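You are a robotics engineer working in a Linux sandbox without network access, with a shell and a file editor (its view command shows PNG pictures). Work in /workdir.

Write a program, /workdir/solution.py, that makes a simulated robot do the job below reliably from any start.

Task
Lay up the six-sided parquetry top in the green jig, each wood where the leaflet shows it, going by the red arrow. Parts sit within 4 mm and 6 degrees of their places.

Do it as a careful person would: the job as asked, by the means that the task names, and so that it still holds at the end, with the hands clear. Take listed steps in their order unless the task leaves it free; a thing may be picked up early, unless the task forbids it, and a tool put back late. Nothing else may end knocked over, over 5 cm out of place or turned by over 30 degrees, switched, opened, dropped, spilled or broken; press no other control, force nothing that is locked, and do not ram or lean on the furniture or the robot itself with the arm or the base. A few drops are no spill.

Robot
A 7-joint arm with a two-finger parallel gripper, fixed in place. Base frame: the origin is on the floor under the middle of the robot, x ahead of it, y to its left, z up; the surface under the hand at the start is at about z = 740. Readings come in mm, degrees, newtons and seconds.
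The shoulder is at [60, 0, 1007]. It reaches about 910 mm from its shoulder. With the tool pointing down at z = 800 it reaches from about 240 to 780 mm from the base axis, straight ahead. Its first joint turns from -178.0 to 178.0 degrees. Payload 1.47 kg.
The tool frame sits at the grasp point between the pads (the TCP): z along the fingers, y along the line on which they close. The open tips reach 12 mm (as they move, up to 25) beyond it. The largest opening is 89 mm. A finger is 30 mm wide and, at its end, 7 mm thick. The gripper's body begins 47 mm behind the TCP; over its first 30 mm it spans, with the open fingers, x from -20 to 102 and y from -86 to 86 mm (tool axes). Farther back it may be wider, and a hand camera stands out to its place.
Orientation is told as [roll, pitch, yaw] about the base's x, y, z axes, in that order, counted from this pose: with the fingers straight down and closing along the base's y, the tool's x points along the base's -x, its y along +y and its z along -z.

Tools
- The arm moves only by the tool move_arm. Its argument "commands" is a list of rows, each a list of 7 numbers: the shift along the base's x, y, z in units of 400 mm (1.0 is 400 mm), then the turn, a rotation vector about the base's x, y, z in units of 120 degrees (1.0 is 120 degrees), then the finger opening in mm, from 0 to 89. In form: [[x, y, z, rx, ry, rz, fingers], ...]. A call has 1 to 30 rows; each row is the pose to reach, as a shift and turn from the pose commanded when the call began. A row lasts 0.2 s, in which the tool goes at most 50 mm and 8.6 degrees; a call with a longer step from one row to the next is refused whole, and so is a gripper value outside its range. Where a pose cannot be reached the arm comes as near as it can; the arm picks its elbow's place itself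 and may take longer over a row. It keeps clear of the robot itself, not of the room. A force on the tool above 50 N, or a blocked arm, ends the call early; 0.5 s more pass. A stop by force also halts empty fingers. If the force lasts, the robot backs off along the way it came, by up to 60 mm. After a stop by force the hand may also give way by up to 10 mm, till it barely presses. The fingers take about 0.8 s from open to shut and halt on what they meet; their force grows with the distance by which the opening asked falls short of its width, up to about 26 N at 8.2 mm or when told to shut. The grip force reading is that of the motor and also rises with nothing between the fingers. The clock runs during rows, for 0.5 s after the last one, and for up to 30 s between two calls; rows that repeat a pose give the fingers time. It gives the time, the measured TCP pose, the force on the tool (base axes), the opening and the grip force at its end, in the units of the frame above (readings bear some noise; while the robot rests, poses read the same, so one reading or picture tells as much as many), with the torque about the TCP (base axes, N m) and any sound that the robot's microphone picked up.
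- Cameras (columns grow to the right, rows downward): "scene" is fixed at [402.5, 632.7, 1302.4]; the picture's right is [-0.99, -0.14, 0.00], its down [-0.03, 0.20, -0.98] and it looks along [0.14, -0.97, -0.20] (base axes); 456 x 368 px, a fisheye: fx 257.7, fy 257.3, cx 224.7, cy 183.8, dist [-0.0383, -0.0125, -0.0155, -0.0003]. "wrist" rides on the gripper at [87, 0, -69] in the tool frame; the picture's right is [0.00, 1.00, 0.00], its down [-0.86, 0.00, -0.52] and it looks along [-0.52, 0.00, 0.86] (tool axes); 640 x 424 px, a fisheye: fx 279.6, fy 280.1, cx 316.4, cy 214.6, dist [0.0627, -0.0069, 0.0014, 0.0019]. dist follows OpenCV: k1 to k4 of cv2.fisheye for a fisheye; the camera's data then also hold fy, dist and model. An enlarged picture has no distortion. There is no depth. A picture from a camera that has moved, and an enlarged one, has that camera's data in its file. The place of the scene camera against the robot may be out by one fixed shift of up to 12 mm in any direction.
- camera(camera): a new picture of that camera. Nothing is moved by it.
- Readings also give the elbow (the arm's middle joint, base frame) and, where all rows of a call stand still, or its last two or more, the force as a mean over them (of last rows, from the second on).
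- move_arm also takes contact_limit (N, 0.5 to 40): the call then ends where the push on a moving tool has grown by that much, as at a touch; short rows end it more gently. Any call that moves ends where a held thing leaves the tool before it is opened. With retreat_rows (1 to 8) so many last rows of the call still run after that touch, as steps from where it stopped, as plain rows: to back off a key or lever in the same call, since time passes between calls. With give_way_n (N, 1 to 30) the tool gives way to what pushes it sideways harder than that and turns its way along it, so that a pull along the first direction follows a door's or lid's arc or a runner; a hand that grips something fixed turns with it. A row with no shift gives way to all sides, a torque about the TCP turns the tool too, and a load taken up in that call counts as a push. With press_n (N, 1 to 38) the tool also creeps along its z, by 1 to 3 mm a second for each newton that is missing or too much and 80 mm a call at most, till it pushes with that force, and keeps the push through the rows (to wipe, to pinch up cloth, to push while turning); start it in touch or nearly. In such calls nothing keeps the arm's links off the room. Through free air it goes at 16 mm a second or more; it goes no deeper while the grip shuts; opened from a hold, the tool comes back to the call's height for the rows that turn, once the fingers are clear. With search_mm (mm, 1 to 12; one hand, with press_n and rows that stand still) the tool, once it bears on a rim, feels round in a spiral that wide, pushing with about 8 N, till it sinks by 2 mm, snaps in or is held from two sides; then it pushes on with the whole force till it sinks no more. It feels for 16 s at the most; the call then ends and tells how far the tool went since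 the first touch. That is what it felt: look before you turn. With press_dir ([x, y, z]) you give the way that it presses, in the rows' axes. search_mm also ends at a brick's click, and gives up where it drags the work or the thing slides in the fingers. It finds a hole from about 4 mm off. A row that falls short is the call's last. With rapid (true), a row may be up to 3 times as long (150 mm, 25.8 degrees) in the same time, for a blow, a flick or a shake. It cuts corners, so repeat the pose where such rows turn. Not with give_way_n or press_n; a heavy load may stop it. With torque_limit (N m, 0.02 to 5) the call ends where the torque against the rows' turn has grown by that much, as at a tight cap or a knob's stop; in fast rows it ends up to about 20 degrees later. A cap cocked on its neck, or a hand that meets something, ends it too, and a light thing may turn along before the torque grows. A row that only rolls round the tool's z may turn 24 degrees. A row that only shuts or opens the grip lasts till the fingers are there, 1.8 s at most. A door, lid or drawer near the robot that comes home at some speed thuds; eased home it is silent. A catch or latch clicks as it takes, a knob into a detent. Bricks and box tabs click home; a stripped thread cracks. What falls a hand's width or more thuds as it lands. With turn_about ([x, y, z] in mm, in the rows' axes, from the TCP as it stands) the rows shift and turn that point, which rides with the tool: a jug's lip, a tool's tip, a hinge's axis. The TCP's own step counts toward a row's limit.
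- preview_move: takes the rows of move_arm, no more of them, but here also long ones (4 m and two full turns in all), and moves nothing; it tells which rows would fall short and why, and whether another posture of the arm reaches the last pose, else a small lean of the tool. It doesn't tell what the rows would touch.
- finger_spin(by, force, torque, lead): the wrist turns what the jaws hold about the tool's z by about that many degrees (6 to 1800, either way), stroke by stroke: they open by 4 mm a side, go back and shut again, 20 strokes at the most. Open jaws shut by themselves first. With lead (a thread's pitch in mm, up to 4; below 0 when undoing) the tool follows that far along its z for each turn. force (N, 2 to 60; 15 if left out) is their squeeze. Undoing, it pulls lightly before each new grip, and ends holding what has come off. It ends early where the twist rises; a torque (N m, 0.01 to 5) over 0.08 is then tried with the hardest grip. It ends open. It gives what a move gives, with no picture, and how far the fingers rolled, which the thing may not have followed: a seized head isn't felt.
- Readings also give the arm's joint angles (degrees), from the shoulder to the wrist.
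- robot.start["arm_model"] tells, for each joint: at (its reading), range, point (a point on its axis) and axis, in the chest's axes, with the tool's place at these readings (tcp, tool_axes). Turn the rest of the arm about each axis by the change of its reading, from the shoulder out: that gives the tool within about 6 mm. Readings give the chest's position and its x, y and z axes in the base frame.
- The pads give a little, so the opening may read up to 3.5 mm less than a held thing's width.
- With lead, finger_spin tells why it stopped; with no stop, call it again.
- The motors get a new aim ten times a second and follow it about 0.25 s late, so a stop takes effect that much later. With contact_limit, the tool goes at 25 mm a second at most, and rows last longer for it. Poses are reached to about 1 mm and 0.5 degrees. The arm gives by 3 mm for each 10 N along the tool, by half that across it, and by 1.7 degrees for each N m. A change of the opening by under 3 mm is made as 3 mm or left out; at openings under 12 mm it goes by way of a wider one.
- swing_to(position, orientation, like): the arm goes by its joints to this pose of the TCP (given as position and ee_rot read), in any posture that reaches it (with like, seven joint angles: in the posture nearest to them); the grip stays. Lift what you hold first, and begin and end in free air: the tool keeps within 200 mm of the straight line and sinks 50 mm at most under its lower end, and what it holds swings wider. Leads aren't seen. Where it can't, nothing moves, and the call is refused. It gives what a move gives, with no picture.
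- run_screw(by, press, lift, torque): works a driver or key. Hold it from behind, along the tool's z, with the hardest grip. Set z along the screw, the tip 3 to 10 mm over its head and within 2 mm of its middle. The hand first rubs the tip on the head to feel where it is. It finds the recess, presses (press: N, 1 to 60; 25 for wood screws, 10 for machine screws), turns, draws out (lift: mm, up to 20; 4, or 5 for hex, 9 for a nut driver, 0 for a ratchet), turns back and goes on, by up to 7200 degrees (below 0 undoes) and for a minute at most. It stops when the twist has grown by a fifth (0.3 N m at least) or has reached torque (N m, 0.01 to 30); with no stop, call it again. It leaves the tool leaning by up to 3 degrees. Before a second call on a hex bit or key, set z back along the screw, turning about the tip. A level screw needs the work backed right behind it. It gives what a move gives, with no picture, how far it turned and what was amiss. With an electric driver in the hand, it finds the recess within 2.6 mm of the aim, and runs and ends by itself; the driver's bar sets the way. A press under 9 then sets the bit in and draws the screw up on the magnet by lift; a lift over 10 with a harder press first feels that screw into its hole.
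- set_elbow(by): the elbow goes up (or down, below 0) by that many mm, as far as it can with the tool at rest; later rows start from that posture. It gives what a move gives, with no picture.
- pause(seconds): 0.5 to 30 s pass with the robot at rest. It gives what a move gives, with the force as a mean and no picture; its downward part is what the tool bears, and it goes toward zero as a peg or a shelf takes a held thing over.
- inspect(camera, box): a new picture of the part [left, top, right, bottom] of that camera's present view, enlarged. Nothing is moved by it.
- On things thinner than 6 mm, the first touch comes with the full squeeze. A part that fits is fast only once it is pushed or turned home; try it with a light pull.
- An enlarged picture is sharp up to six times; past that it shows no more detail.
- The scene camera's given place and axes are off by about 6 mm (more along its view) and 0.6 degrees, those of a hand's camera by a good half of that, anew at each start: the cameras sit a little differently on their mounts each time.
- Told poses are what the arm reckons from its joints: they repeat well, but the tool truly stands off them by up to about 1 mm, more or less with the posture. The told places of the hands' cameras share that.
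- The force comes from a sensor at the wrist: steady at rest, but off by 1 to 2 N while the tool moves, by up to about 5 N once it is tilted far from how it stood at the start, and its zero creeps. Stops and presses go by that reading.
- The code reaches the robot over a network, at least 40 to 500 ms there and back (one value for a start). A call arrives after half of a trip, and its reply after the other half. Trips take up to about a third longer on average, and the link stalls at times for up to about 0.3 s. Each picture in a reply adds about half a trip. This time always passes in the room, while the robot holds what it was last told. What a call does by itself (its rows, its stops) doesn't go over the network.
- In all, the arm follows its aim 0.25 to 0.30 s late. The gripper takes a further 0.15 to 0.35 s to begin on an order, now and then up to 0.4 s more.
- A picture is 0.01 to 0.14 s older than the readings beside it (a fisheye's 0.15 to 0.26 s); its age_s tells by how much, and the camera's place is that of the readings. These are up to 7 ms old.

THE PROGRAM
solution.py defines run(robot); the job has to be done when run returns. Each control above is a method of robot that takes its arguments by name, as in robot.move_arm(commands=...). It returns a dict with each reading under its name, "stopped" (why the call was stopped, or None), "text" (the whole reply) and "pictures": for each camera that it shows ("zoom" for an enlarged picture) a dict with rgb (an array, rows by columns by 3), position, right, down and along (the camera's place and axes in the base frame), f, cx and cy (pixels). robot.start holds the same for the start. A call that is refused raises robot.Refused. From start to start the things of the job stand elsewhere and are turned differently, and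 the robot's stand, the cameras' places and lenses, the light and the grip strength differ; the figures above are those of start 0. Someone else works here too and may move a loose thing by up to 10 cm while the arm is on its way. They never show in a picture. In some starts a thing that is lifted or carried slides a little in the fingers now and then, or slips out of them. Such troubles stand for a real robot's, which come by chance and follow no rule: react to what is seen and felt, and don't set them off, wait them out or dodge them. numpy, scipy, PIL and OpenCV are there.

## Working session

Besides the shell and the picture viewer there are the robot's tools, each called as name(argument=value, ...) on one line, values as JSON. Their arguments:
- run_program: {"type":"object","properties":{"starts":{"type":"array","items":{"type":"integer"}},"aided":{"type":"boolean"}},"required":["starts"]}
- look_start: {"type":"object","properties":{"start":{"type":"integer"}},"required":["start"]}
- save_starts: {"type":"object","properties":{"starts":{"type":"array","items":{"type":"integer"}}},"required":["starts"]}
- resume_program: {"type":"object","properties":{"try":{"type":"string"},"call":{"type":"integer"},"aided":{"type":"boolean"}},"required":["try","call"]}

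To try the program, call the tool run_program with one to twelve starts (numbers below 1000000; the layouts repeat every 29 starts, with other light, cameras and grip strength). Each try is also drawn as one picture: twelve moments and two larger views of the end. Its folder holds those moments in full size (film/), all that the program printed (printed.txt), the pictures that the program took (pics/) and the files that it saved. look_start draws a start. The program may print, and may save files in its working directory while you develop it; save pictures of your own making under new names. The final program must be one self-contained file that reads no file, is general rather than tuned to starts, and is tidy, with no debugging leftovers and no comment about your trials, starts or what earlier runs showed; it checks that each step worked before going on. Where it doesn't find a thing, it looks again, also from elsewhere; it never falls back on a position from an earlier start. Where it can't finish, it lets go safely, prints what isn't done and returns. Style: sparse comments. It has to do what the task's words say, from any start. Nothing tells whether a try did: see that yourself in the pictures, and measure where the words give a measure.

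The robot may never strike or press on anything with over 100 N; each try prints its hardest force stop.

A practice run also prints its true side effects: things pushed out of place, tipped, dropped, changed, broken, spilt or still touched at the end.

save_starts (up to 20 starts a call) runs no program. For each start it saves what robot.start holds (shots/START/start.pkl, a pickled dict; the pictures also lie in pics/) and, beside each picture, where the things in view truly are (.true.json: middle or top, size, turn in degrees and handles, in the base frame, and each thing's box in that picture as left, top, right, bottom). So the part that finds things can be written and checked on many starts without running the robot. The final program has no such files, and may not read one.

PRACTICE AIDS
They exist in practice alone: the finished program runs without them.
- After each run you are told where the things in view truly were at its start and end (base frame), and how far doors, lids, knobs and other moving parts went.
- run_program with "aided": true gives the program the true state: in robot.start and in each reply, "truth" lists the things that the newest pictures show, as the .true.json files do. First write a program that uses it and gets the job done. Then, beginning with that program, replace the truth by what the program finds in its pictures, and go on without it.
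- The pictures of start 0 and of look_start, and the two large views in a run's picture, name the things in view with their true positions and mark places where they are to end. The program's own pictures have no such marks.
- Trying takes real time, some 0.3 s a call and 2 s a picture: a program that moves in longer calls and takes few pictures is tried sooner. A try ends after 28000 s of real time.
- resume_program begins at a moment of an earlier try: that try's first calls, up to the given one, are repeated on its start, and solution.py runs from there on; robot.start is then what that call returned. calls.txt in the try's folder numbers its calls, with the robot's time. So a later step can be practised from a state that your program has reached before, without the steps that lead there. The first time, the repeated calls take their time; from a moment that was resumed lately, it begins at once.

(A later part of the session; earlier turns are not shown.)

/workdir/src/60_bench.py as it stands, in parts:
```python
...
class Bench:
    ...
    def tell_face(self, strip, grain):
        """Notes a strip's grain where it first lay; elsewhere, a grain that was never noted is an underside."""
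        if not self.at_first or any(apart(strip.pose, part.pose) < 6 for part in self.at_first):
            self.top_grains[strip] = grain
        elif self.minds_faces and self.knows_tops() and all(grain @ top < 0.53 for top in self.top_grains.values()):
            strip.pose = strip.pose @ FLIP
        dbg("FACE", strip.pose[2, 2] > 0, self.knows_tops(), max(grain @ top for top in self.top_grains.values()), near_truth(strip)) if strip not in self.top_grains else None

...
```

```bash
cd /workdir && wc -l src/* && grep -n "def \|^class " src/*
```

```text
  126 src/00_head.py
   90 src/10_view.py
  105 src/15_edges.py
   80 src/20_jig.py
  272 src/30_parts.py
   94 src/35_strays.py
   79 src/40_leaflet.py
  167 src/50_arm.py
  343 src/60_bench.py
  247 src/70_plan.py
  291 src/80_job.py
 1894 total
src/00_head.py:32:class Trouble(Exception):
src/00_head.py:38:def unit(angle):
src/00_head.py:42:def circle(radius, count=12):
src/00_head.py:46:def heading(vector):
src/00_head.py:50:def wrap(angle, period=360.0):
src/00_head.py:54:def frame(place=(0, 0, 0), turn=(0, 0, 0)):
src/00_head.py:61:def level(place, yaw):
src/00_head.py:65:def inverse(pose):
src/00_head.py:69:def apply(pose, points):
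src/00_head.py:73:def raised(pose, by):
src/00_head.py:77:def yaw_of(pose):
src/00_head.py:81:def turn_between(first, second):
src/00_head.py:85:def distance(first, second):
src/00_head.py:89:def apart(first, second):
src/00_head.py:94:def between(first, second, share):
src/00_head.py:100:def from_upright(vector):
src/00_head.py:104:def slant(pose):
src/00_head.py:109:def grid(xs, ys, z=0.0):
src/00_head.py:114:def spread(start, end, spacing, margin=0.0):
src/00_head.py:122:def tip_reach(width):
src/10_view.py:3:def camera_pose(picture):
src/10_view.py:10:class View:
src/10_view.py:13:    def __init__(self, picture, tool, width, on_tool, mount, cast=1.0):
src/10_view.py:25:    def eye(self):
src/10_view.py:28:    def project(self, points):
src/10_view.py:37:    def frames(self, points):
src/10_view.py:45:    def shows(self, points):
src/10_view.py:59:    def colours(self, points):
src/10_view.py:63:def sample(image, pixels):
src/10_view.py:70:def warmth(rgb):
src/10_view.py:74:def redness(rgb):
src/10_view.py:78:def lightness(rgb):
src/10_view.py:82:def likeness(rgb, colour):
src/10_view.py:84:    def traits(shade):
src/15_edges.py:1:class Solid:
src/15_edges.py:4:    def __init__(self, corners):
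src/15_edges.py:20:    def above(self, points):
src/15_edges.py:23:    def edges(self, eye, facing):
src/15_edges.py:30:    def hides(self, eye, points, grow=1.0):
src/15_edges.py:38:class Match:
src/15_edges.py:44:    def __init__(self, view, pose, points, ways, reach, warm_inside=False, twins=None):
src/15_edges.py:69:    def errors(self, pose):
src/15_edges.py:71:        def offsets(points):
src/15_edges.py:78:    def agreement(self, pose, within):
src/15_edges.py:82:def improve(errors_at, weights, x, slack, reach):
src/15_edges.py:94:def adjust(matcher, anchor, slack, reaches, start=(0, 0, 0, 0, 0, 0)):
src/15_edges.py:96:    def pose(x):
src/20_jig.py:6:def on_fence(points, grow):
src/20_jig.py:11:def spot_jig(view, table_z):
src/20_jig.py:47:def in_sight(view, points, parts=()):
src/20_jig.py:54:def match_fences(view, jig, reach, parts=()):
src/20_jig.py:61:def calibrate(views, jig):
src/20_jig.py:63:    def arrange(x):
src/20_jig.py:68:    def errors(x):
src/30_parts.py:6:class Shape:
src/30_parts.py:9:    def __init__(self, outline, across, sides, turns):
src/30_parts.py:20:    def normals(self):
src/30_parts.py:24:    def ring(self, grow, z):
src/30_parts.py:29:    def rim(self, grow):
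src/30_parts.py:33:    def side_of(self, points):
src/30_parts.py:36:    def outside(self, points):
src/30_parts.py:49:def shape_of(kind):
src/30_parts.py:53:class Part:
src/30_parts.py:54:    def __init__(self, kind, pose, merit=0.0):
src/30_parts.py:57:    def hides(self, eye, points):
src/30_parts.py:61:    def outside(self, points):
src/30_parts.py:64:    def height_at(self, points):
src/30_parts.py:72:    def settled(self, floor_z):
src/30_parts.py:80:    def overlaps(self, other):
src/30_parts.py:83:    def corners(self):
src/30_parts.py:86:    def bottom(self):
src/30_parts.py:89:    def at(self, pose):
src/30_parts.py:92:    def surround(self, margin):
src/30_parts.py:96:def part_matcher(view, shape, others=()):
src/30_parts.py:97:    def matcher(pose, reach):
src/30_parts.py:112:def bevel_matcher(view, shape):
src/30_parts.py:114:    def matcher(pose, reach):
src/30_parts.py:126:def fit_held(view, part):
src/30_parts.py:130:    def fit(slide, sink, pitch, reaches):
src/30_parts.py:136:    def polish(best):
src/30_parts.py:151:def clearest(parts):
src/30_parts.py:155:def fit_merit(view, shape, pose, others=(), least_seen=0.75):
src/30_parts.py:169:def face_colour(view, part):
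src/30_parts.py:173:def grain_of(view, strip):
src/30_parts.py:183:def is_wood(view, part, jig):
src/30_parts.py:192:def track(view, part):
src/30_parts.py:210:def wood_patches(view, middle, radius, floor_z, allowed):
src/30_parts.py:237:def find_parts(view, patches):
src/30_parts.py:253:def wood_of(view, pose):
src/30_parts.py:265:def distinct(parts):
src/35_strays.py:3:class Sighting:
src/35_strays.py:6:    def __init__(self, view, colour, parts):
src/35_strays.py:20:    def cells(self, pixels):
src/35_strays.py:24:    def edges(self, solid, facing, turns, places, within):
src/35_strays.py:38:    def judge(self, shape, turns, places, within):
src/35_strays.py:47:def find_stray(views, kind, colour, middle, radius, parts, height_at, random):
src/35_strays.py:54:    def sunk(turns, places):
src/35_strays.py:58:    def judge(turns, places, within):
src/35_strays.py:62:    def guesses(count):
src/35_strays.py:73:    def refine(turns, places, within, rounds):
src/40_leaflet.py:8:def plan_shades(points):
src/40_leaflet.py:17:def fit_leaflet(view, guess):
src/40_leaflet.py:21:    def pose(x):
src/40_leaflet.py:25:    def unlikeness(x):
src/40_leaflet.py:33:def spot_leaflet(view, table):
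src/40_leaflet.py:47:def read_plan(view, leaflet):
src/40_leaflet.py:49:    def colours(points):
src/40_leaflet.py:68:def paper_cast(view, leaflet):
src/40_leaflet.py:75:def border_plan():
src/50_arm.py:8:def hand(place, yaw, tilt=0.0):
src/50_arm.py:13:def yaw_and_lean(pose):
src/50_arm.py:20:class Arm:
src/50_arm.py:23:    def __init__(self, robot):
src/50_arm.py:35:    def view(self, picture):
src/50_arm.py:38:    def note(self, reply):
src/50_arm.py:48:    def holds(self):
src/50_arm.py:52:    def wound(self):
src/50_arm.py:56:    def bearing(self, pose):
src/50_arm.py:59:    def radius(self, pose):
src/50_arm.py:62:    def wrist(self, pose):
src/50_arm.py:66:    def slack(self, pose):
src/50_arm.py:72:    def reaches(self, pose):
src/50_arm.py:75:    def twists(self, pose):
src/50_arm.py:79:    def line(self, start, goal, step):
src/50_arm.py:89:    def rows(self, poses):
src/50_arm.py:93:    def follow(self, poses, **options):
src/50_arm.py:109:    def free(self):
src/50_arm.py:112:    def reached_on(self, poses):
src/50_arm.py:117:    def off(self, pose):
src/50_arm.py:120:    def move(self, *goals, step=40.0, opening=None, rest=0, **options):
src/50_arm.py:128:    def rise(self, by):
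src/50_arm.py:132:    def grip(self, opening):
src/50_arm.py:136:    def raise_elbow(self):
src/50_arm.py:142:    def swing(self, goal):
src/50_arm.py:149:    def eye_at(self, eye, yaw, tilt):
src/50_arm.py:154:    def look(self, points=None):
src/60_bench.py:3:def hand_spheres(width):
src/60_bench.py:15:class Bench:
src/60_bench.py:18:    def __init__(self, arm):
src/60_bench.py:28:    def table(self):
src/60_bench.py:31:    def on_board(self, points, grow):
src/60_bench.py:36:    def on_table(self, points, grow=5):
src/60_bench.py:42:    def lies_low(self, part):
src/60_bench.py:45:    def lies_flat(self, part):
src/60_bench.py:48:    def strays(self):
src/60_bench.py:51:    def seat(self, slot, part):
src/60_bench.py:56:    def askew(self):
src/60_bench.py:61:    def take(self, part):
src/60_bench.py:66:    def knows_tops(self):
src/60_bench.py:69:    def tell_face(self, strip, grain):
src/60_bench.py:77:    def height_at(self, points):
src/60_bench.py:83:    def others(self, part=None):
src/60_bench.py:86:    def gaps(self, points, parts):
src/60_bench.py:92:    def room(self, pose, width, parts):
src/60_bench.py:99:    def clearance(self, pose, width):
src/60_bench.py:108:    def route(self, goal):
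src/60_bench.py:111:        def inward(pose, radius):
src/60_bench.py:117:        def margins(pose):
src/60_bench.py:120:        def room(stops):
src/60_bench.py:131:    def travel(self, goal, **options):
src/60_bench.py:136:    def unwind(self):
src/60_bench.py:145:    def look_from(self, eye, yaw, tilt, points=None):
src/60_bench.py:157:    def find_jig(self):
src/60_bench.py:167:    def measure_jig(self):
src/60_bench.py:187:    def read_leaflet(self):
src/60_bench.py:204:    def update(self, view, middle, radius):
src/60_bench.py:206:        def open_table(points):
src/60_bench.py:212:        def in_view(part):
src/60_bench.py:216:        def refit(part):
src/60_bench.py:238:    def survey(self, round_number):
src/60_bench.py:256:    def open_slots(self):
src/60_bench.py:259:    def missing(self):
src/60_bench.py:263:    def look_round(self, place):
src/60_bench.py:274:    def seek_strays(self, place):
src/60_bench.py:295:    def admit(self, part):
src/60_bench.py:314:    def sight_jig(self, view, parts=()):
src/60_bench.py:322:    def check_jig(self):
src/70_plan.py:14:def pinches(part, pitches, offsets, rises):
src/70_plan.py:30:def pad_area(move):
src/70_plan.py:38:def release_pose(move):
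src/70_plan.py:54:def behind(part, way, pose):
src/70_plan.py:64:def cheapest(moves):
src/70_plan.py:68:class Planner:
src/70_plan.py:71:    def __init__(self, arm, bench):
src/70_plan.py:75:    def effort(self, move):
src/70_plan.py:84:    def open_to(self, pose, width, parts, room):
src/70_plan.py:88:    def with_opening(self, move):
src/70_plan.py:99:    def release_height(self, end, across):
src/70_plan.py:105:    def lay(self, parts, slots):
src/70_plan.py:107:        def hemmed_in(move):
src/70_plan.py:121:    def tidy(self, tolerance):
src/70_plan.py:134:    def push(self, ends, side, slot):
src/70_plan.py:154:    def shift(self, parts):
src/70_plan.py:166:    def with_spot(self, move):
src/70_plan.py:168:        def space(end):
src/70_plan.py:190:    def pluck(self, parts):
src/70_plan.py:208:    def rake(self, parts):
src/70_plan.py:218:    def rakes(self, part, way, cost, length):
src/70_plan.py:232:    def rake_length(self, part, way):
src/80_job.py:3:class Job:
src/80_job.py:4:    def __init__(self, robot):
src/80_job.py:12:    def prepare(self):
src/80_job.py:24:    def undone(self):
src/80_job.py:29:    def lay_up(self):
src/80_job.py:48:    def step(self):
src/80_job.py:66:    def plan(self):
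src/80_job.py:79:    def choose(self):
src/80_job.py:103:    def reach_down(self, move):
src/80_job.py:110:    def push(self, move, step, back_off):
src/80_job.py:118:    def rake(self, move):
src/80_job.py:123:    def tidy(self, move):
src/80_job.py:129:    def check_jig(self):
src/80_job.py:134:    def pick_up(self, move):
src/80_job.py:147:    def carry(self, arrived=True):
src/80_job.py:154:    def put_down(self, move):
src/80_job.py:165:    def set_down(self, move):
src/80_job.py:171:    def measure_hold(self, part):
src/80_job.py:184:    def lay(self, move):
src/80_job.py:202:    def insert(self, move, seat):
src/80_job.py:219:    def press_home(self, slot):
src/80_job.py:240:    def recover(self):
src/80_job.py:262:    def put_aside(self):
src/80_job.py:272:    def let_go(self):
src/80_job.py:281:def run(robot):
```

```bash
cd /workdir && sed -i 's/grain @ top < 0.53/grain @ top < 0.57/' src/60_bench.py && cat src/00_head.py src/60_bench.py
```

```text
"""Lays up the six-sided parquetry top in the green jig, following the leaflet.

Lengths are in mm, angles in degrees, and poses are 4 x 4 matrices in the base frame.
"""
import contextlib
import itertools
import math
from collections import Counter, namedtuple

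import cv2
import numpy as np
from scipy.ndimage import gaussian_filter
from scipy.optimize import linear_sum_assignment, minimize
from scipy.spatial import ConvexHull
from scipy.spatial.transform import Rotation

TABLE_Z = 740.0
THICK = 20.0
BEVEL_IN, BEVEL_HIGH = 0.8, 1.5
PITCH = 45.0

# The jig's frame: origin in the middle of the board's top, x the way the arrow points.
BOARD_THICK = 9.0
BOARD_X = (-150.0, 142.0)
BOARD_Y = 124.0
FENCE_IN, FENCE_OUT, FENCE_HALF, FENCE_HIGH, FENCE_BEVEL = 100.2, 118.3, 48.1, 8.0, 2.0
ARROW_X = -138.0

WOODS = ("maple", "cherry", "walnut")


class Trouble(Exception):
    """A step did not work out."""


# ---------------------------------------------------------------- geometry

def unit(angle):
    return np.array([math.cos(math.radians(angle)), math.sin(math.radians(angle)), 0.0])


def circle(radius, count=12):
    return np.array([radius * unit(360 * k / count) for k in range(count)])


def heading(vector):
    return math.degrees(math.atan2(vector[1], vector[0]))


def wrap(angle, period=360.0):
    return (angle + period / 2) % period - period / 2


def frame(place=(0, 0, 0), turn=(0, 0, 0)):
    pose = np.eye(4)
    pose[:3, :3] = cv2.Rodrigues(np.radians(np.asarray(turn, float)))[0]
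    pose[:3, 3] = place
    return pose


def level(place, yaw):
    return frame(place, (0, 0, yaw))


def inverse(pose):
    return np.linalg.inv(pose)


def apply(pose, points):
    return np.asarray(points, float) @ pose[:3, :3].T + pose[:3, 3]


def raised(pose, by):
    return frame((0, 0, by)) @ pose


def yaw_of(pose):
    return heading(pose[:, 0])


def turn_between(first, second):
    return Rotation.from_matrix(second[:3, :3] @ first[:3, :3].T).as_rotvec(degrees=True)


def distance(first, second):
    return float(np.linalg.norm(first[:2, 3] - second[:2, 3]))


def apart(first, second):
    """How much two poses differ, with a degree counted as 2 mm."""
    return math.hypot(np.linalg.norm(first[:3, 3] - second[:3, 3]), 2 * np.linalg.norm(turn_between(first, second)))


def between(first, second, share):
    pose = frame(turn=share * turn_between(first, second)) @ first
    pose[:3, 3] = first[:3, 3] + share * (second[:3, 3] - first[:3, 3])
    return pose


def from_upright(vector):
    return math.degrees(math.acos(max(-1.0, min(1.0, vector[2]))))


def slant(pose):
    """The angle between a pose's z axis and the vertical, up or down."""
    return abs(wrap(from_upright(pose[:, 2]), 180))


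def grid(xs, ys, z=0.0):
    x, y = np.meshgrid(xs, ys)
    return np.dstack([x, y, np.full(x.shape, z)])


def spread(start, end, spacing, margin=0.0):
    start, end = np.asarray(start, float), np.asarray(end, float)
    length = np.linalg.norm(end - start)
    count = max(1, round((length - 2 * margin) / spacing))
    along = margin + (np.arange(count) + 0.5) * (length - 2 * margin) / count
    return start + along[:, None] * (end - start) / length


def tip_reach(width):
    """How far the finger tips stand beyond the TCP at this opening."""
    return float(np.interp(width, [0, 22, 38, 50, 60, 75, 89], [24.2, 25.2, 24.4, 22.9, 21.0, 17.1, 12.3]))


# ---------------------------------------------------------------- the bench

def hand_spheres(width):
    """The fingers, the hand, its camera and the wrist as spheres (x, y, z, radius) in the tool's frame."""
    tip, half = tip_reach(width), width / 2
    finger = [(x, out, back, 0) for x in np.linspace(-15, 15, 13)
              for out, back in ((0, 0), (3.7, 0), (7.5, 0), (0, 7), (7.5, 7), (0, 14), (7.5, 14), (0, 21), (14, 21))]
    finger += [(0, 10, 44, 20), (0, 25, 65, 22)]
    return np.array([(x, side * (half + out), tip - back, size) for side in (-1, 1) for x, out, back, size in finger]
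                    + [(0, y, -100, 44) for y in (-42, 0, 42)]
                    + [(88, y, -75, 29) for y in (-20, 20)] + [(65, 0, -115, 29)]
                    + [(0, 0, z, 55) for z in (-160, -200, -250, -290)])


class Bench:
    """What is known of the jig, the leaflet and the loose parts, and the looks that tell it."""

    def __init__(self, arm):
        self.arm = arm
        self.jig = self.leaflet = self.handled = None
        self.loose, self.at_first, self.slots, self.laid = [], [], [], {}
        self.table_spots, self.colours = [], {}
        self.top_grains, self.minds_faces = {}, True
        self.unfound, self.balked = Counter(), set()
        self.random = np.random.default_rng(0)

    @property
    def table(self):
        return raised(self.jig, -BOARD_THICK)

    def on_board(self, points, grow):
        local = apply(inverse(self.jig), points)
        x, y = local[..., 0], local[..., 1]
        return (x > BOARD_X[0] - grow) & (x < BOARD_X[1] + grow) & (abs(y) < BOARD_Y + grow)

    def on_table(self, points, grow=5):
        """Which points lie among places where something has been seen to stand."""
        corners = np.vstack([apply(self.jig, BOARD.corners), *self.table_spots])
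        sides = ConvexHull(corners[:, :2]).equations
        return (points[..., :2] @ sides[:, :2].T + sides[:, 2]).max(-1) < grow

    def lies_low(self, part):
        return part.pose[2, 3] < self.table[2, 3] + THICK / 2 + 3

    def lies_flat(self, part):
        return from_upright(part.pose[:, 2]) < 3 and self.lies_low(part)

    def strays(self):
        return [part for part in self.loose if not self.lies_flat(part)]

    def seat(self, slot, part):
        """The slot's pose, turned the way round that is nearer to the part's."""
        return min((self.jig @ slot.pose @ level((0, 0, 0), turn) for turn in part.shape.turns),
                   key=lambda pose: apart(pose, part.pose))

    def askew(self):
        """The slots whose parts lie close to the allowed error or beyond it."""
        errors = {slot: inverse(self.seat(slot, part)) @ part.pose for slot, part in self.laid.items()}
        return [slot for slot, error in errors.items() if np.linalg.norm(error[:2, 3]) > 3.4 or abs(yaw_of(error)) > 5]

    def take(self, part):
        self.loose = [other for other in self.loose if other is not part]
        self.laid = {slot: other for slot, other in self.laid.items() if other is not part}
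        self.handled = part

    def knows_tops(self):
        return len(distinct(self.top_grains)) >= len(FENCES)

    def tell_face(self, strip, grain):
        """Notes a strip's grain where it first lay; elsewhere, a grain that was never noted is an underside."""
        if not self.at_first or any(apart(strip.pose, part.pose) < 6 for part in self.at_first):
            self.top_grains[strip] = grain
        elif self.minds_faces and self.knows_tops() and all(grain @ top < 0.57 for top in self.top_grains.values()):
            strip.pose = strip.pose @ FLIP
        dbg("FACE", strip.pose[2, 2] > 0, self.knows_tops(), max(grain @ top for top in self.top_grains.values()), near_truth(strip)) if strip not in self.top_grains else None

    def height_at(self, points):
        floor = self.jig[2, 3]
        heights = np.select([on_fence(apply(inverse(self.jig), points), 0), self.on_board(points, 0)],
                            [floor + FENCE_HIGH, floor], floor - BOARD_THICK)
        return np.max([heights] + [part.height_at(points) for part in self.others()], axis=0)

    def others(self, part=None):
        return [other for other in (*self.loose, *self.laid.values()) if other is not part]

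    def gaps(self, points, parts):
        """How far the points keep from the jig, the leaflet and these parts."""
        bodies = [(solid, self.jig) for solid in (BOARD, *FENCES)] + [(LEAFLET, self.leaflet)]
        bodies += [(part.shape.sharp, part.pose) for part in parts]
        return np.min([solid.above(apply(inverse(pose), points)).max(-1) for solid, pose in bodies], axis=0)

    def room(self, pose, width, parts):
        """How far the hand keeps from the table, the jig, the leaflet and these parts."""
        spheres = hand_spheres(width)
        centres = apply(pose, spheres[:, :3])
        near = [part for part in parts if distance(part.pose, pose) < 200]
        return float((np.minimum(self.gaps(centres, near), centres[:, 2] - self.table[2, 3]) - spheres[:, 3]).min())

    def clearance(self, pose, width):
        """How far the hand keeps from the leaflet and from the robot's own column."""
        spheres = hand_spheres(width)
        centres = apply(pose, spheres[:, :3])
        gaps = np.linalg.norm(centres[:, :2] - self.arm.shoulder[:2], axis=1) - 85
        if self.leaflet is not None:
            gaps = np.minimum(gaps, LEAFLET.above(apply(inverse(self.leaflet), centres)).max(1))
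        return float((gaps - spheres[:, 3]).min())

    def route(self, goal):
        arm, start = self.arm, self.arm.aim

        def inward(pose, radius):
            moved = pose.copy()
            moved[:2, 3] = (arm.shoulder + radius * unit(arm.bearing(pose)))[:2]
            moved[2, 3] = max(start[2, 3], goal[2, 3])
            return moved

        def margins(pose):
            return np.array([self.clearance(pose, arm.opening) - 30, arm.radius(pose) - 300, arm.slack(pose)])

        def room(stops):
            legs = zip([start] + stops, stops)
            return min((margins(pose) - least).min() for leg in legs for pose in arm.line(*leg, 20))

        least = np.minimum(margins(start), margins(goal)).clip(max=0) - (2, 7, 3)
        straight = arm.line(start, goal, 20)
        middle = inward(straight[len(straight) // 2], 420)
        routes = [[goal], [middle, goal], [inward(start, 450), goal], [inward(goal, 450), goal],
                  [inward(start, 450), middle, inward(goal, 450), goal]]
        return next((stops for stops in routes if room(stops) >= 0), None) or max(routes, key=room)

    def travel(self, goal, **options):
        """Goes there through free air; True on arrival."""
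        self.arm.raise_elbow()
        return self.arm.move(*self.route(goal), **options) and self.arm.off(goal) < 5

    def unwind(self):
        """Brings the arm back into its easy posture, high over the near edge of the table."""
        arm = self.arm
        bearing = arm.bearing(arm.pose)
        place = arm.shoulder * (1, 1, 0) + 380 * unit(bearing) + (0, 0, self.table[2, 3] + 230)
        arm.rise(40)
        self.travel(hand(place, yaw_and_lean(arm.pose)[0]))
        arm.swing(hand(place, bearing + 180))

    def look_from(self, eye, yaw, tilt, points=None):
        arm = self.arm
        goal = arm.eye_at(eye, yaw, tilt)
        while arm.slack(goal) < 0 and arm.radius(goal) > 450:
            goal[:3, 3] -= 10 * unit(arm.bearing(goal))
        self.travel(goal, opening=89, rest=1)
        if arm.off(goal) > 25:
            dbg("UNWIND")
            self.unwind()
            self.travel(goal, rest=1)
        return arm.look(points)

    def find_jig(self):
        arm = self.arm
        seen = spot_jig(arm.first_view, TABLE_Z)
        for bearing in ([] if seen is None else [arm.bearing(seen)]) + [20, 55, -15, -50, 90, -85]:
            arm.swing(arm.eye_at(arm.shoulder + 520 * unit(bearing) + (0, 0, 120), bearing + 180, 18))
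            self.jig = spot_jig(arm.look(), TABLE_Z)
            if self.jig is not None:
                return
        raise Trouble("the jig was not found")

    def measure_jig(self):
        """Feels the board's height, then finds the jig and the camera's mount from a round of views."""
        arm = self.arm
        facing = arm.bearing(self.jig) + 180
        on_board = hand(self.jig[:3, 3] + (0, 0, tip_reach(22)), facing)
        arm.move(raised(on_board, 30), opening=22)
        if arm.move(raised(on_board, -20), step=3, contact_limit=2):
            raise Trouble("the jig's board was not felt")
        self.jig[2, 3] = arm.pose[2, 3] - tip_reach(22)
        arm.move(raised(on_board, 70))
        views = []
        for turn, tilt, height, back in ((0, 31, 280, 20), (0, 0, 170, 70), (-60, 0, 170, 70), (-120, 0, 170, 70),
                                         (-60, 31, 200, 20), (60, 0, 170, 70), (120, 0, 170, 70), (60, 31, 200, 20)):
            eye = self.jig[:3, 3] - back * unit(facing + turn) + (0, 0, height)
            arm.move(arm.eye_at(eye, facing + turn, tilt), opening=89, rest=1)
            views.append(arm.look(apply(self.jig, circle(135))))
        arm.mount, self.jig, agreement = calibrate(views, self.jig)
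        dbg("calibrated", arm.mount[:3, 3], self.jig[:3, 3], yaw_of(self.jig), agreement); keep("cal", M=arm.mount, J=self.jig)
        return agreement > 0.8

    def read_leaflet(self):
        arm = self.arm
        for x, y in ((70, -80), (90, 60), (40, -200), (60, 200)):
            eye = apply(self.jig, (x, y, 270))
            arm.move(arm.eye_at(eye, heading(eye - arm.shoulder) + 180, 50), rest=1)
            leaflet, fit = spot_leaflet(arm.look(), self.table)
            if fit < 0.6:
                continue
            view = arm.look(apply(leaflet @ PLAN, circle(260, 8)))
            leaflet, fit = fit_leaflet(view, leaflet)
            plan = read_plan(view, leaflet) if fit > 0.75 else None
            dbg("leaflet", (inverse(self.jig) @ leaflet)[:3, 3], yaw_of(inverse(self.jig) @ leaflet), fit, plan and "".join(q.kind[0] + str(round(yaw_of(q.pose) / 30) % 6) for q in plan)); keep("leaf", L=leaflet)
            if plan:
                self.leaflet, self.slots, arm.cast = leaflet, border_plan() + plan, paper_cast(view, leaflet)
                return
        raise Trouble("the leaflet could not be read")

    def update(self, view, middle, radius):
        """Brings the list of loose parts up to date round middle, and returns the patches of wood seen there."""
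        def open_table(points):
            card = inverse(self.leaflet)
            local = apply(inverse(self.jig), points)
            return (~self.on_board(points, -5) & ~LEAFLET.hides(apply(card, view.eye), apply(card, points))
                    & (abs(local[..., 0] - 120) < 360) & (abs(local[..., 1]) < 640))

        def in_view(part):
            return (self.lies_flat(part) and np.linalg.norm(part.pose[:2, 3] - middle[:2]) < radius - 15
                    and open_table(part.pose[:3, 3]) and in_sight(view, part.surround(4), strays).mean() > 0.9)

        def refit(part):
            others = [other for other in self.others(part) if distance(other.pose, part.pose) < 150]
            pose, _ = adjust(part_matcher(view, part.shape, others), part.pose, FLAT, (5, 3, 2))
            merit = fit_merit(view, part.shape, pose, others, 0.5)
            return Part(part.kind, pose, 0.45 + 0.55 * merit if apart(pose, part.pose) < 2 else merit)

        strays = self.strays()
        expected = [part for part in self.loose if in_view(part)]
        patches = wood_patches(view, middle, radius, self.table[2, 3], open_table)
        fresh = find_parts(view, patches)
        found = fresh + [refit(part) for part in filter(self.lies_flat, self.loose)
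                         if part in expected or any(map(part.overlaps, fresh))]
        found = distinct([part for part in found if part.merit > 0.75 and not any(map(part.overlaps, strays))])
        self.loose = found + [part for part in self.loose
                              if part not in expected and not any(part.overlaps(new) for new in found)]
        self.table_spots += [part.pose[:3, 3] for part in found]
        self.colours.update({part.kind: face_colour(view, part) for part in reversed(found)})
        for part in found:
            if part.shape is STRIP and part.merit > 0.9 and in_sight(view, part.surround(4), strays).all():
                self.tell_face(part, grain_of(view, part))
        return patches

    def survey(self, round_number):
        """Looks over the whole table; later rounds go closer and follow up wood that no part accounts for."""
        arm, patches = self.arm, []
        side = -1 if round_number % 2 else 1
        for y in np.linspace(-460, 460, 5 + round_number) * side:
            eye = apply(self.jig, (60, y, 330 - 30 * round_number))
            out = eye - arm.shoulder
            eye[:2] -= out[:2] * max(0.0, 1 - 590 / np.linalg.norm(out[:2]))
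            view = self.look_from(eye, (yaw_of(self.jig) + heading(out)) / 2 + 90 * side, 14)
            patches += self.update(view, view.eye, 420)
        dbg("survey", {k: sum(p.kind == k for p in self.loose) for k in ("strip",) + WOODS}, [round(arm.radius(p.pose)) for p in self.loose if p.kind == "walnut"])
        places = [patch.place for patch in sorted(patches, key=lambda patch: -patch.score)
                  if self.on_table(patch.place, 80) and all(part.outside(patch.place) > 12 for part in self.loose)]
        for _ in range(2 * round_number):
            if places and self.missing():
                self.seek_strays(places[0])
                places = [place for place in places if np.linalg.norm(place - places[0]) > 80]

    def open_slots(self):
        return [slot for slot in self.slots if slot not in self.laid]

    def missing(self):
        wanted, there = (Counter(part.kind for part in parts) for parts in (self.open_slots(), self.loose))
        return wanted - there - self.unfound

    def look_round(self, place):
        arm = self.arm
        out = (place - arm.shoulder) * (1, 1, 0)
        eye = arm.shoulder * (1, 1, 0) + np.clip(np.linalg.norm(out) + 30, 390, 720) * unit(heading(out))
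        self.update(self.look_from(eye + (0, 0, self.table[2, 3] + 270), heading(out) + 180, 20), place, 220)
        for look, where in ((self.seek_strays, place), (self.survey, 0), (self.seek_strays, self.jig[:3, 3]),
                            (self.survey, 1)):
            if self.missing():
                look(where)
        self.unfound += self.missing()

    def seek_strays(self, place):
        """Looks from three sides for missing parts that lie anyhow round place."""
        arm = self.arm
        middle = np.array([*place[:2], self.jig[2, 3] + THICK])
        bearing, radius = arm.bearing(frame(middle)), arm.radius(frame(middle))
        above = middle + (np.clip(radius, 450, 690) - radius) * unit(bearing) + (0, 0, 240)
        views = []
        for turn in self.random.uniform(-30, 30) + np.array([60, -60, 180]):
            eye = above + 75 * unit(bearing + turn)
            tilt = 15 + np.clip((middle - eye) @ unit(bearing) / 5, -15, 20)
            views.append(self.look_from(eye, bearing + 180, tilt, middle + circle(160)))
            keep("sview")
        for kind in [kind for kind in self.missing().elements() if kind in self.colours]:
            near = [part for part in self.others() if distance(part.pose, frame(middle)) < 220]
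            keep("stray", kind=kind, colour=self.colours[kind], middle=middle, loose=[(p.kind, p.pose) for p in self.loose], laid=[(p.kind, p.pose) for p in self.laid.values()], slots=[(s.kind, s.pose, s in self.laid) for s in self.slots])
            part = find_stray(views, kind, self.colours[kind], middle, 110, near, self.height_at, self.random)
            dbg("STRAY", kind, part.merit, part.pose[:3, 3], "yaw", yaw_of(part.pose), "tilt", slant(part.pose), "true", near_truth(part))
            # Down on the bare table there is little else that could pass for a part.
            if part.merit > (0.45 if self.lies_low(part) else 0.62):
                self.admit(part)

    def admit(self, part):
        """Counts a found part as laid if it has fallen about into its slot, else as loose."""
        seated = part.settled(self.jig[2, 3])
        for slot in self.open_slots():
            if (slot.kind == part.kind and slot not in self.balked and apart(self.seat(slot, part), seated.pose) < 22
                    and slant(part.pose) < 16 and part.pose[2, 3] < seated.pose[2, 3] + 5):
                self.laid[slot] = seated
                return
        for height in (-BOARD_THICK, 0, THICK):
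            rest = part.settled(self.jig[2, 3] + height)
            change = (rest.corners() - part.corners())[:, 2]
            if abs(change.mean()) < 4 and np.ptp(change) < 6:
                part = rest
        # A strip rolls about its length, so the way it pointed in the hand tells its top when it stands on edge.
        if (self.minds_faces and self.handled and part.shape is STRIP and slant(part.pose) > 60
                and part.pose[:3, 0] @ self.handled.pose[:3, 0] < 0):
            part.pose = part.pose @ FLIP
        self.loose.append(part)

    def sight_jig(self, view, parts=()):
        """The jig's pose as it appears from the arm's present posture."""
        parts = [*parts, *(part for part in self.others() if distance(part.pose, self.jig) < 200)]
        jig, match = adjust(lambda pose, reach: match_fences(view, pose, reach, parts),
                            self.jig, (3, 3, 0.001, 0.001, 0.001, 0.5), (3, 2, 1.2, 0.8))
        dbg("sight", len(match.points), match.agreement(jig, 0.5))
        return jig if match.agreement(jig, 0.5) > 0.6 and apart(jig, self.jig) < 4 else self.jig

    def check_jig(self):
        """Looks where the laid parts now lie, and whether a missing one lies in its slot."""
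        yaw = yaw_and_lean(self.arm.pose)[0]
        view = self.look_from(self.jig[:3, 3] + (0, 0, 230) - 30 * unit(yaw), yaw, 15, apply(self.jig, circle(135)))
        view.pose = self.jig @ inverse(self.sight_jig(view)) @ view.pose
        keep("top", laid=[(self.slots.index(s), p.kind, p.pose) for s, p in self.laid.items()], pose=view.pose)
        for slot in self.slots:
            part = self.laid.get(slot) or slot.at(self.jig @ slot.pose)
            sought = slot in self.laid or (slot.kind in self.missing() + self.unfound and slot not in self.balked)
            if sought and in_sight(view, apply(part.pose, part.shape.rim(0)), self.strays()).mean() > 0.85:
                part = track(view, part)
                self.laid.pop(slot, None)
                if part.merit > 0.35 and is_wood(view, part, self.jig):
                    self.laid[slot] = part
        # The closed border shows the middle better than the fences, which lie lower.
        border = [part.pose[:3, 3] for part in self.laid.values() if part.shape is STRIP]
        if len(border) == len(FENCES):
            error = frame(np.clip(self.jig[:3, 3] - np.mean(border, axis=0), -1, 1) * (1, 1, 0))
            self.laid = {slot: part.at(error @ part.pose) for slot, part in self.laid.items()}
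        dbg("LAID", *[f"{p.kind[0]}{d[0]:.1f},{d[1]:.1f},{d[5]:.1f}:{p.merit:.1f}:{likeness(face_colour(view, p), self.colours[p.kind]):.1f}" for s, p in self.laid.items() for d in [six(inverse(self.seat(s, p)) @ p.pose)]])
```

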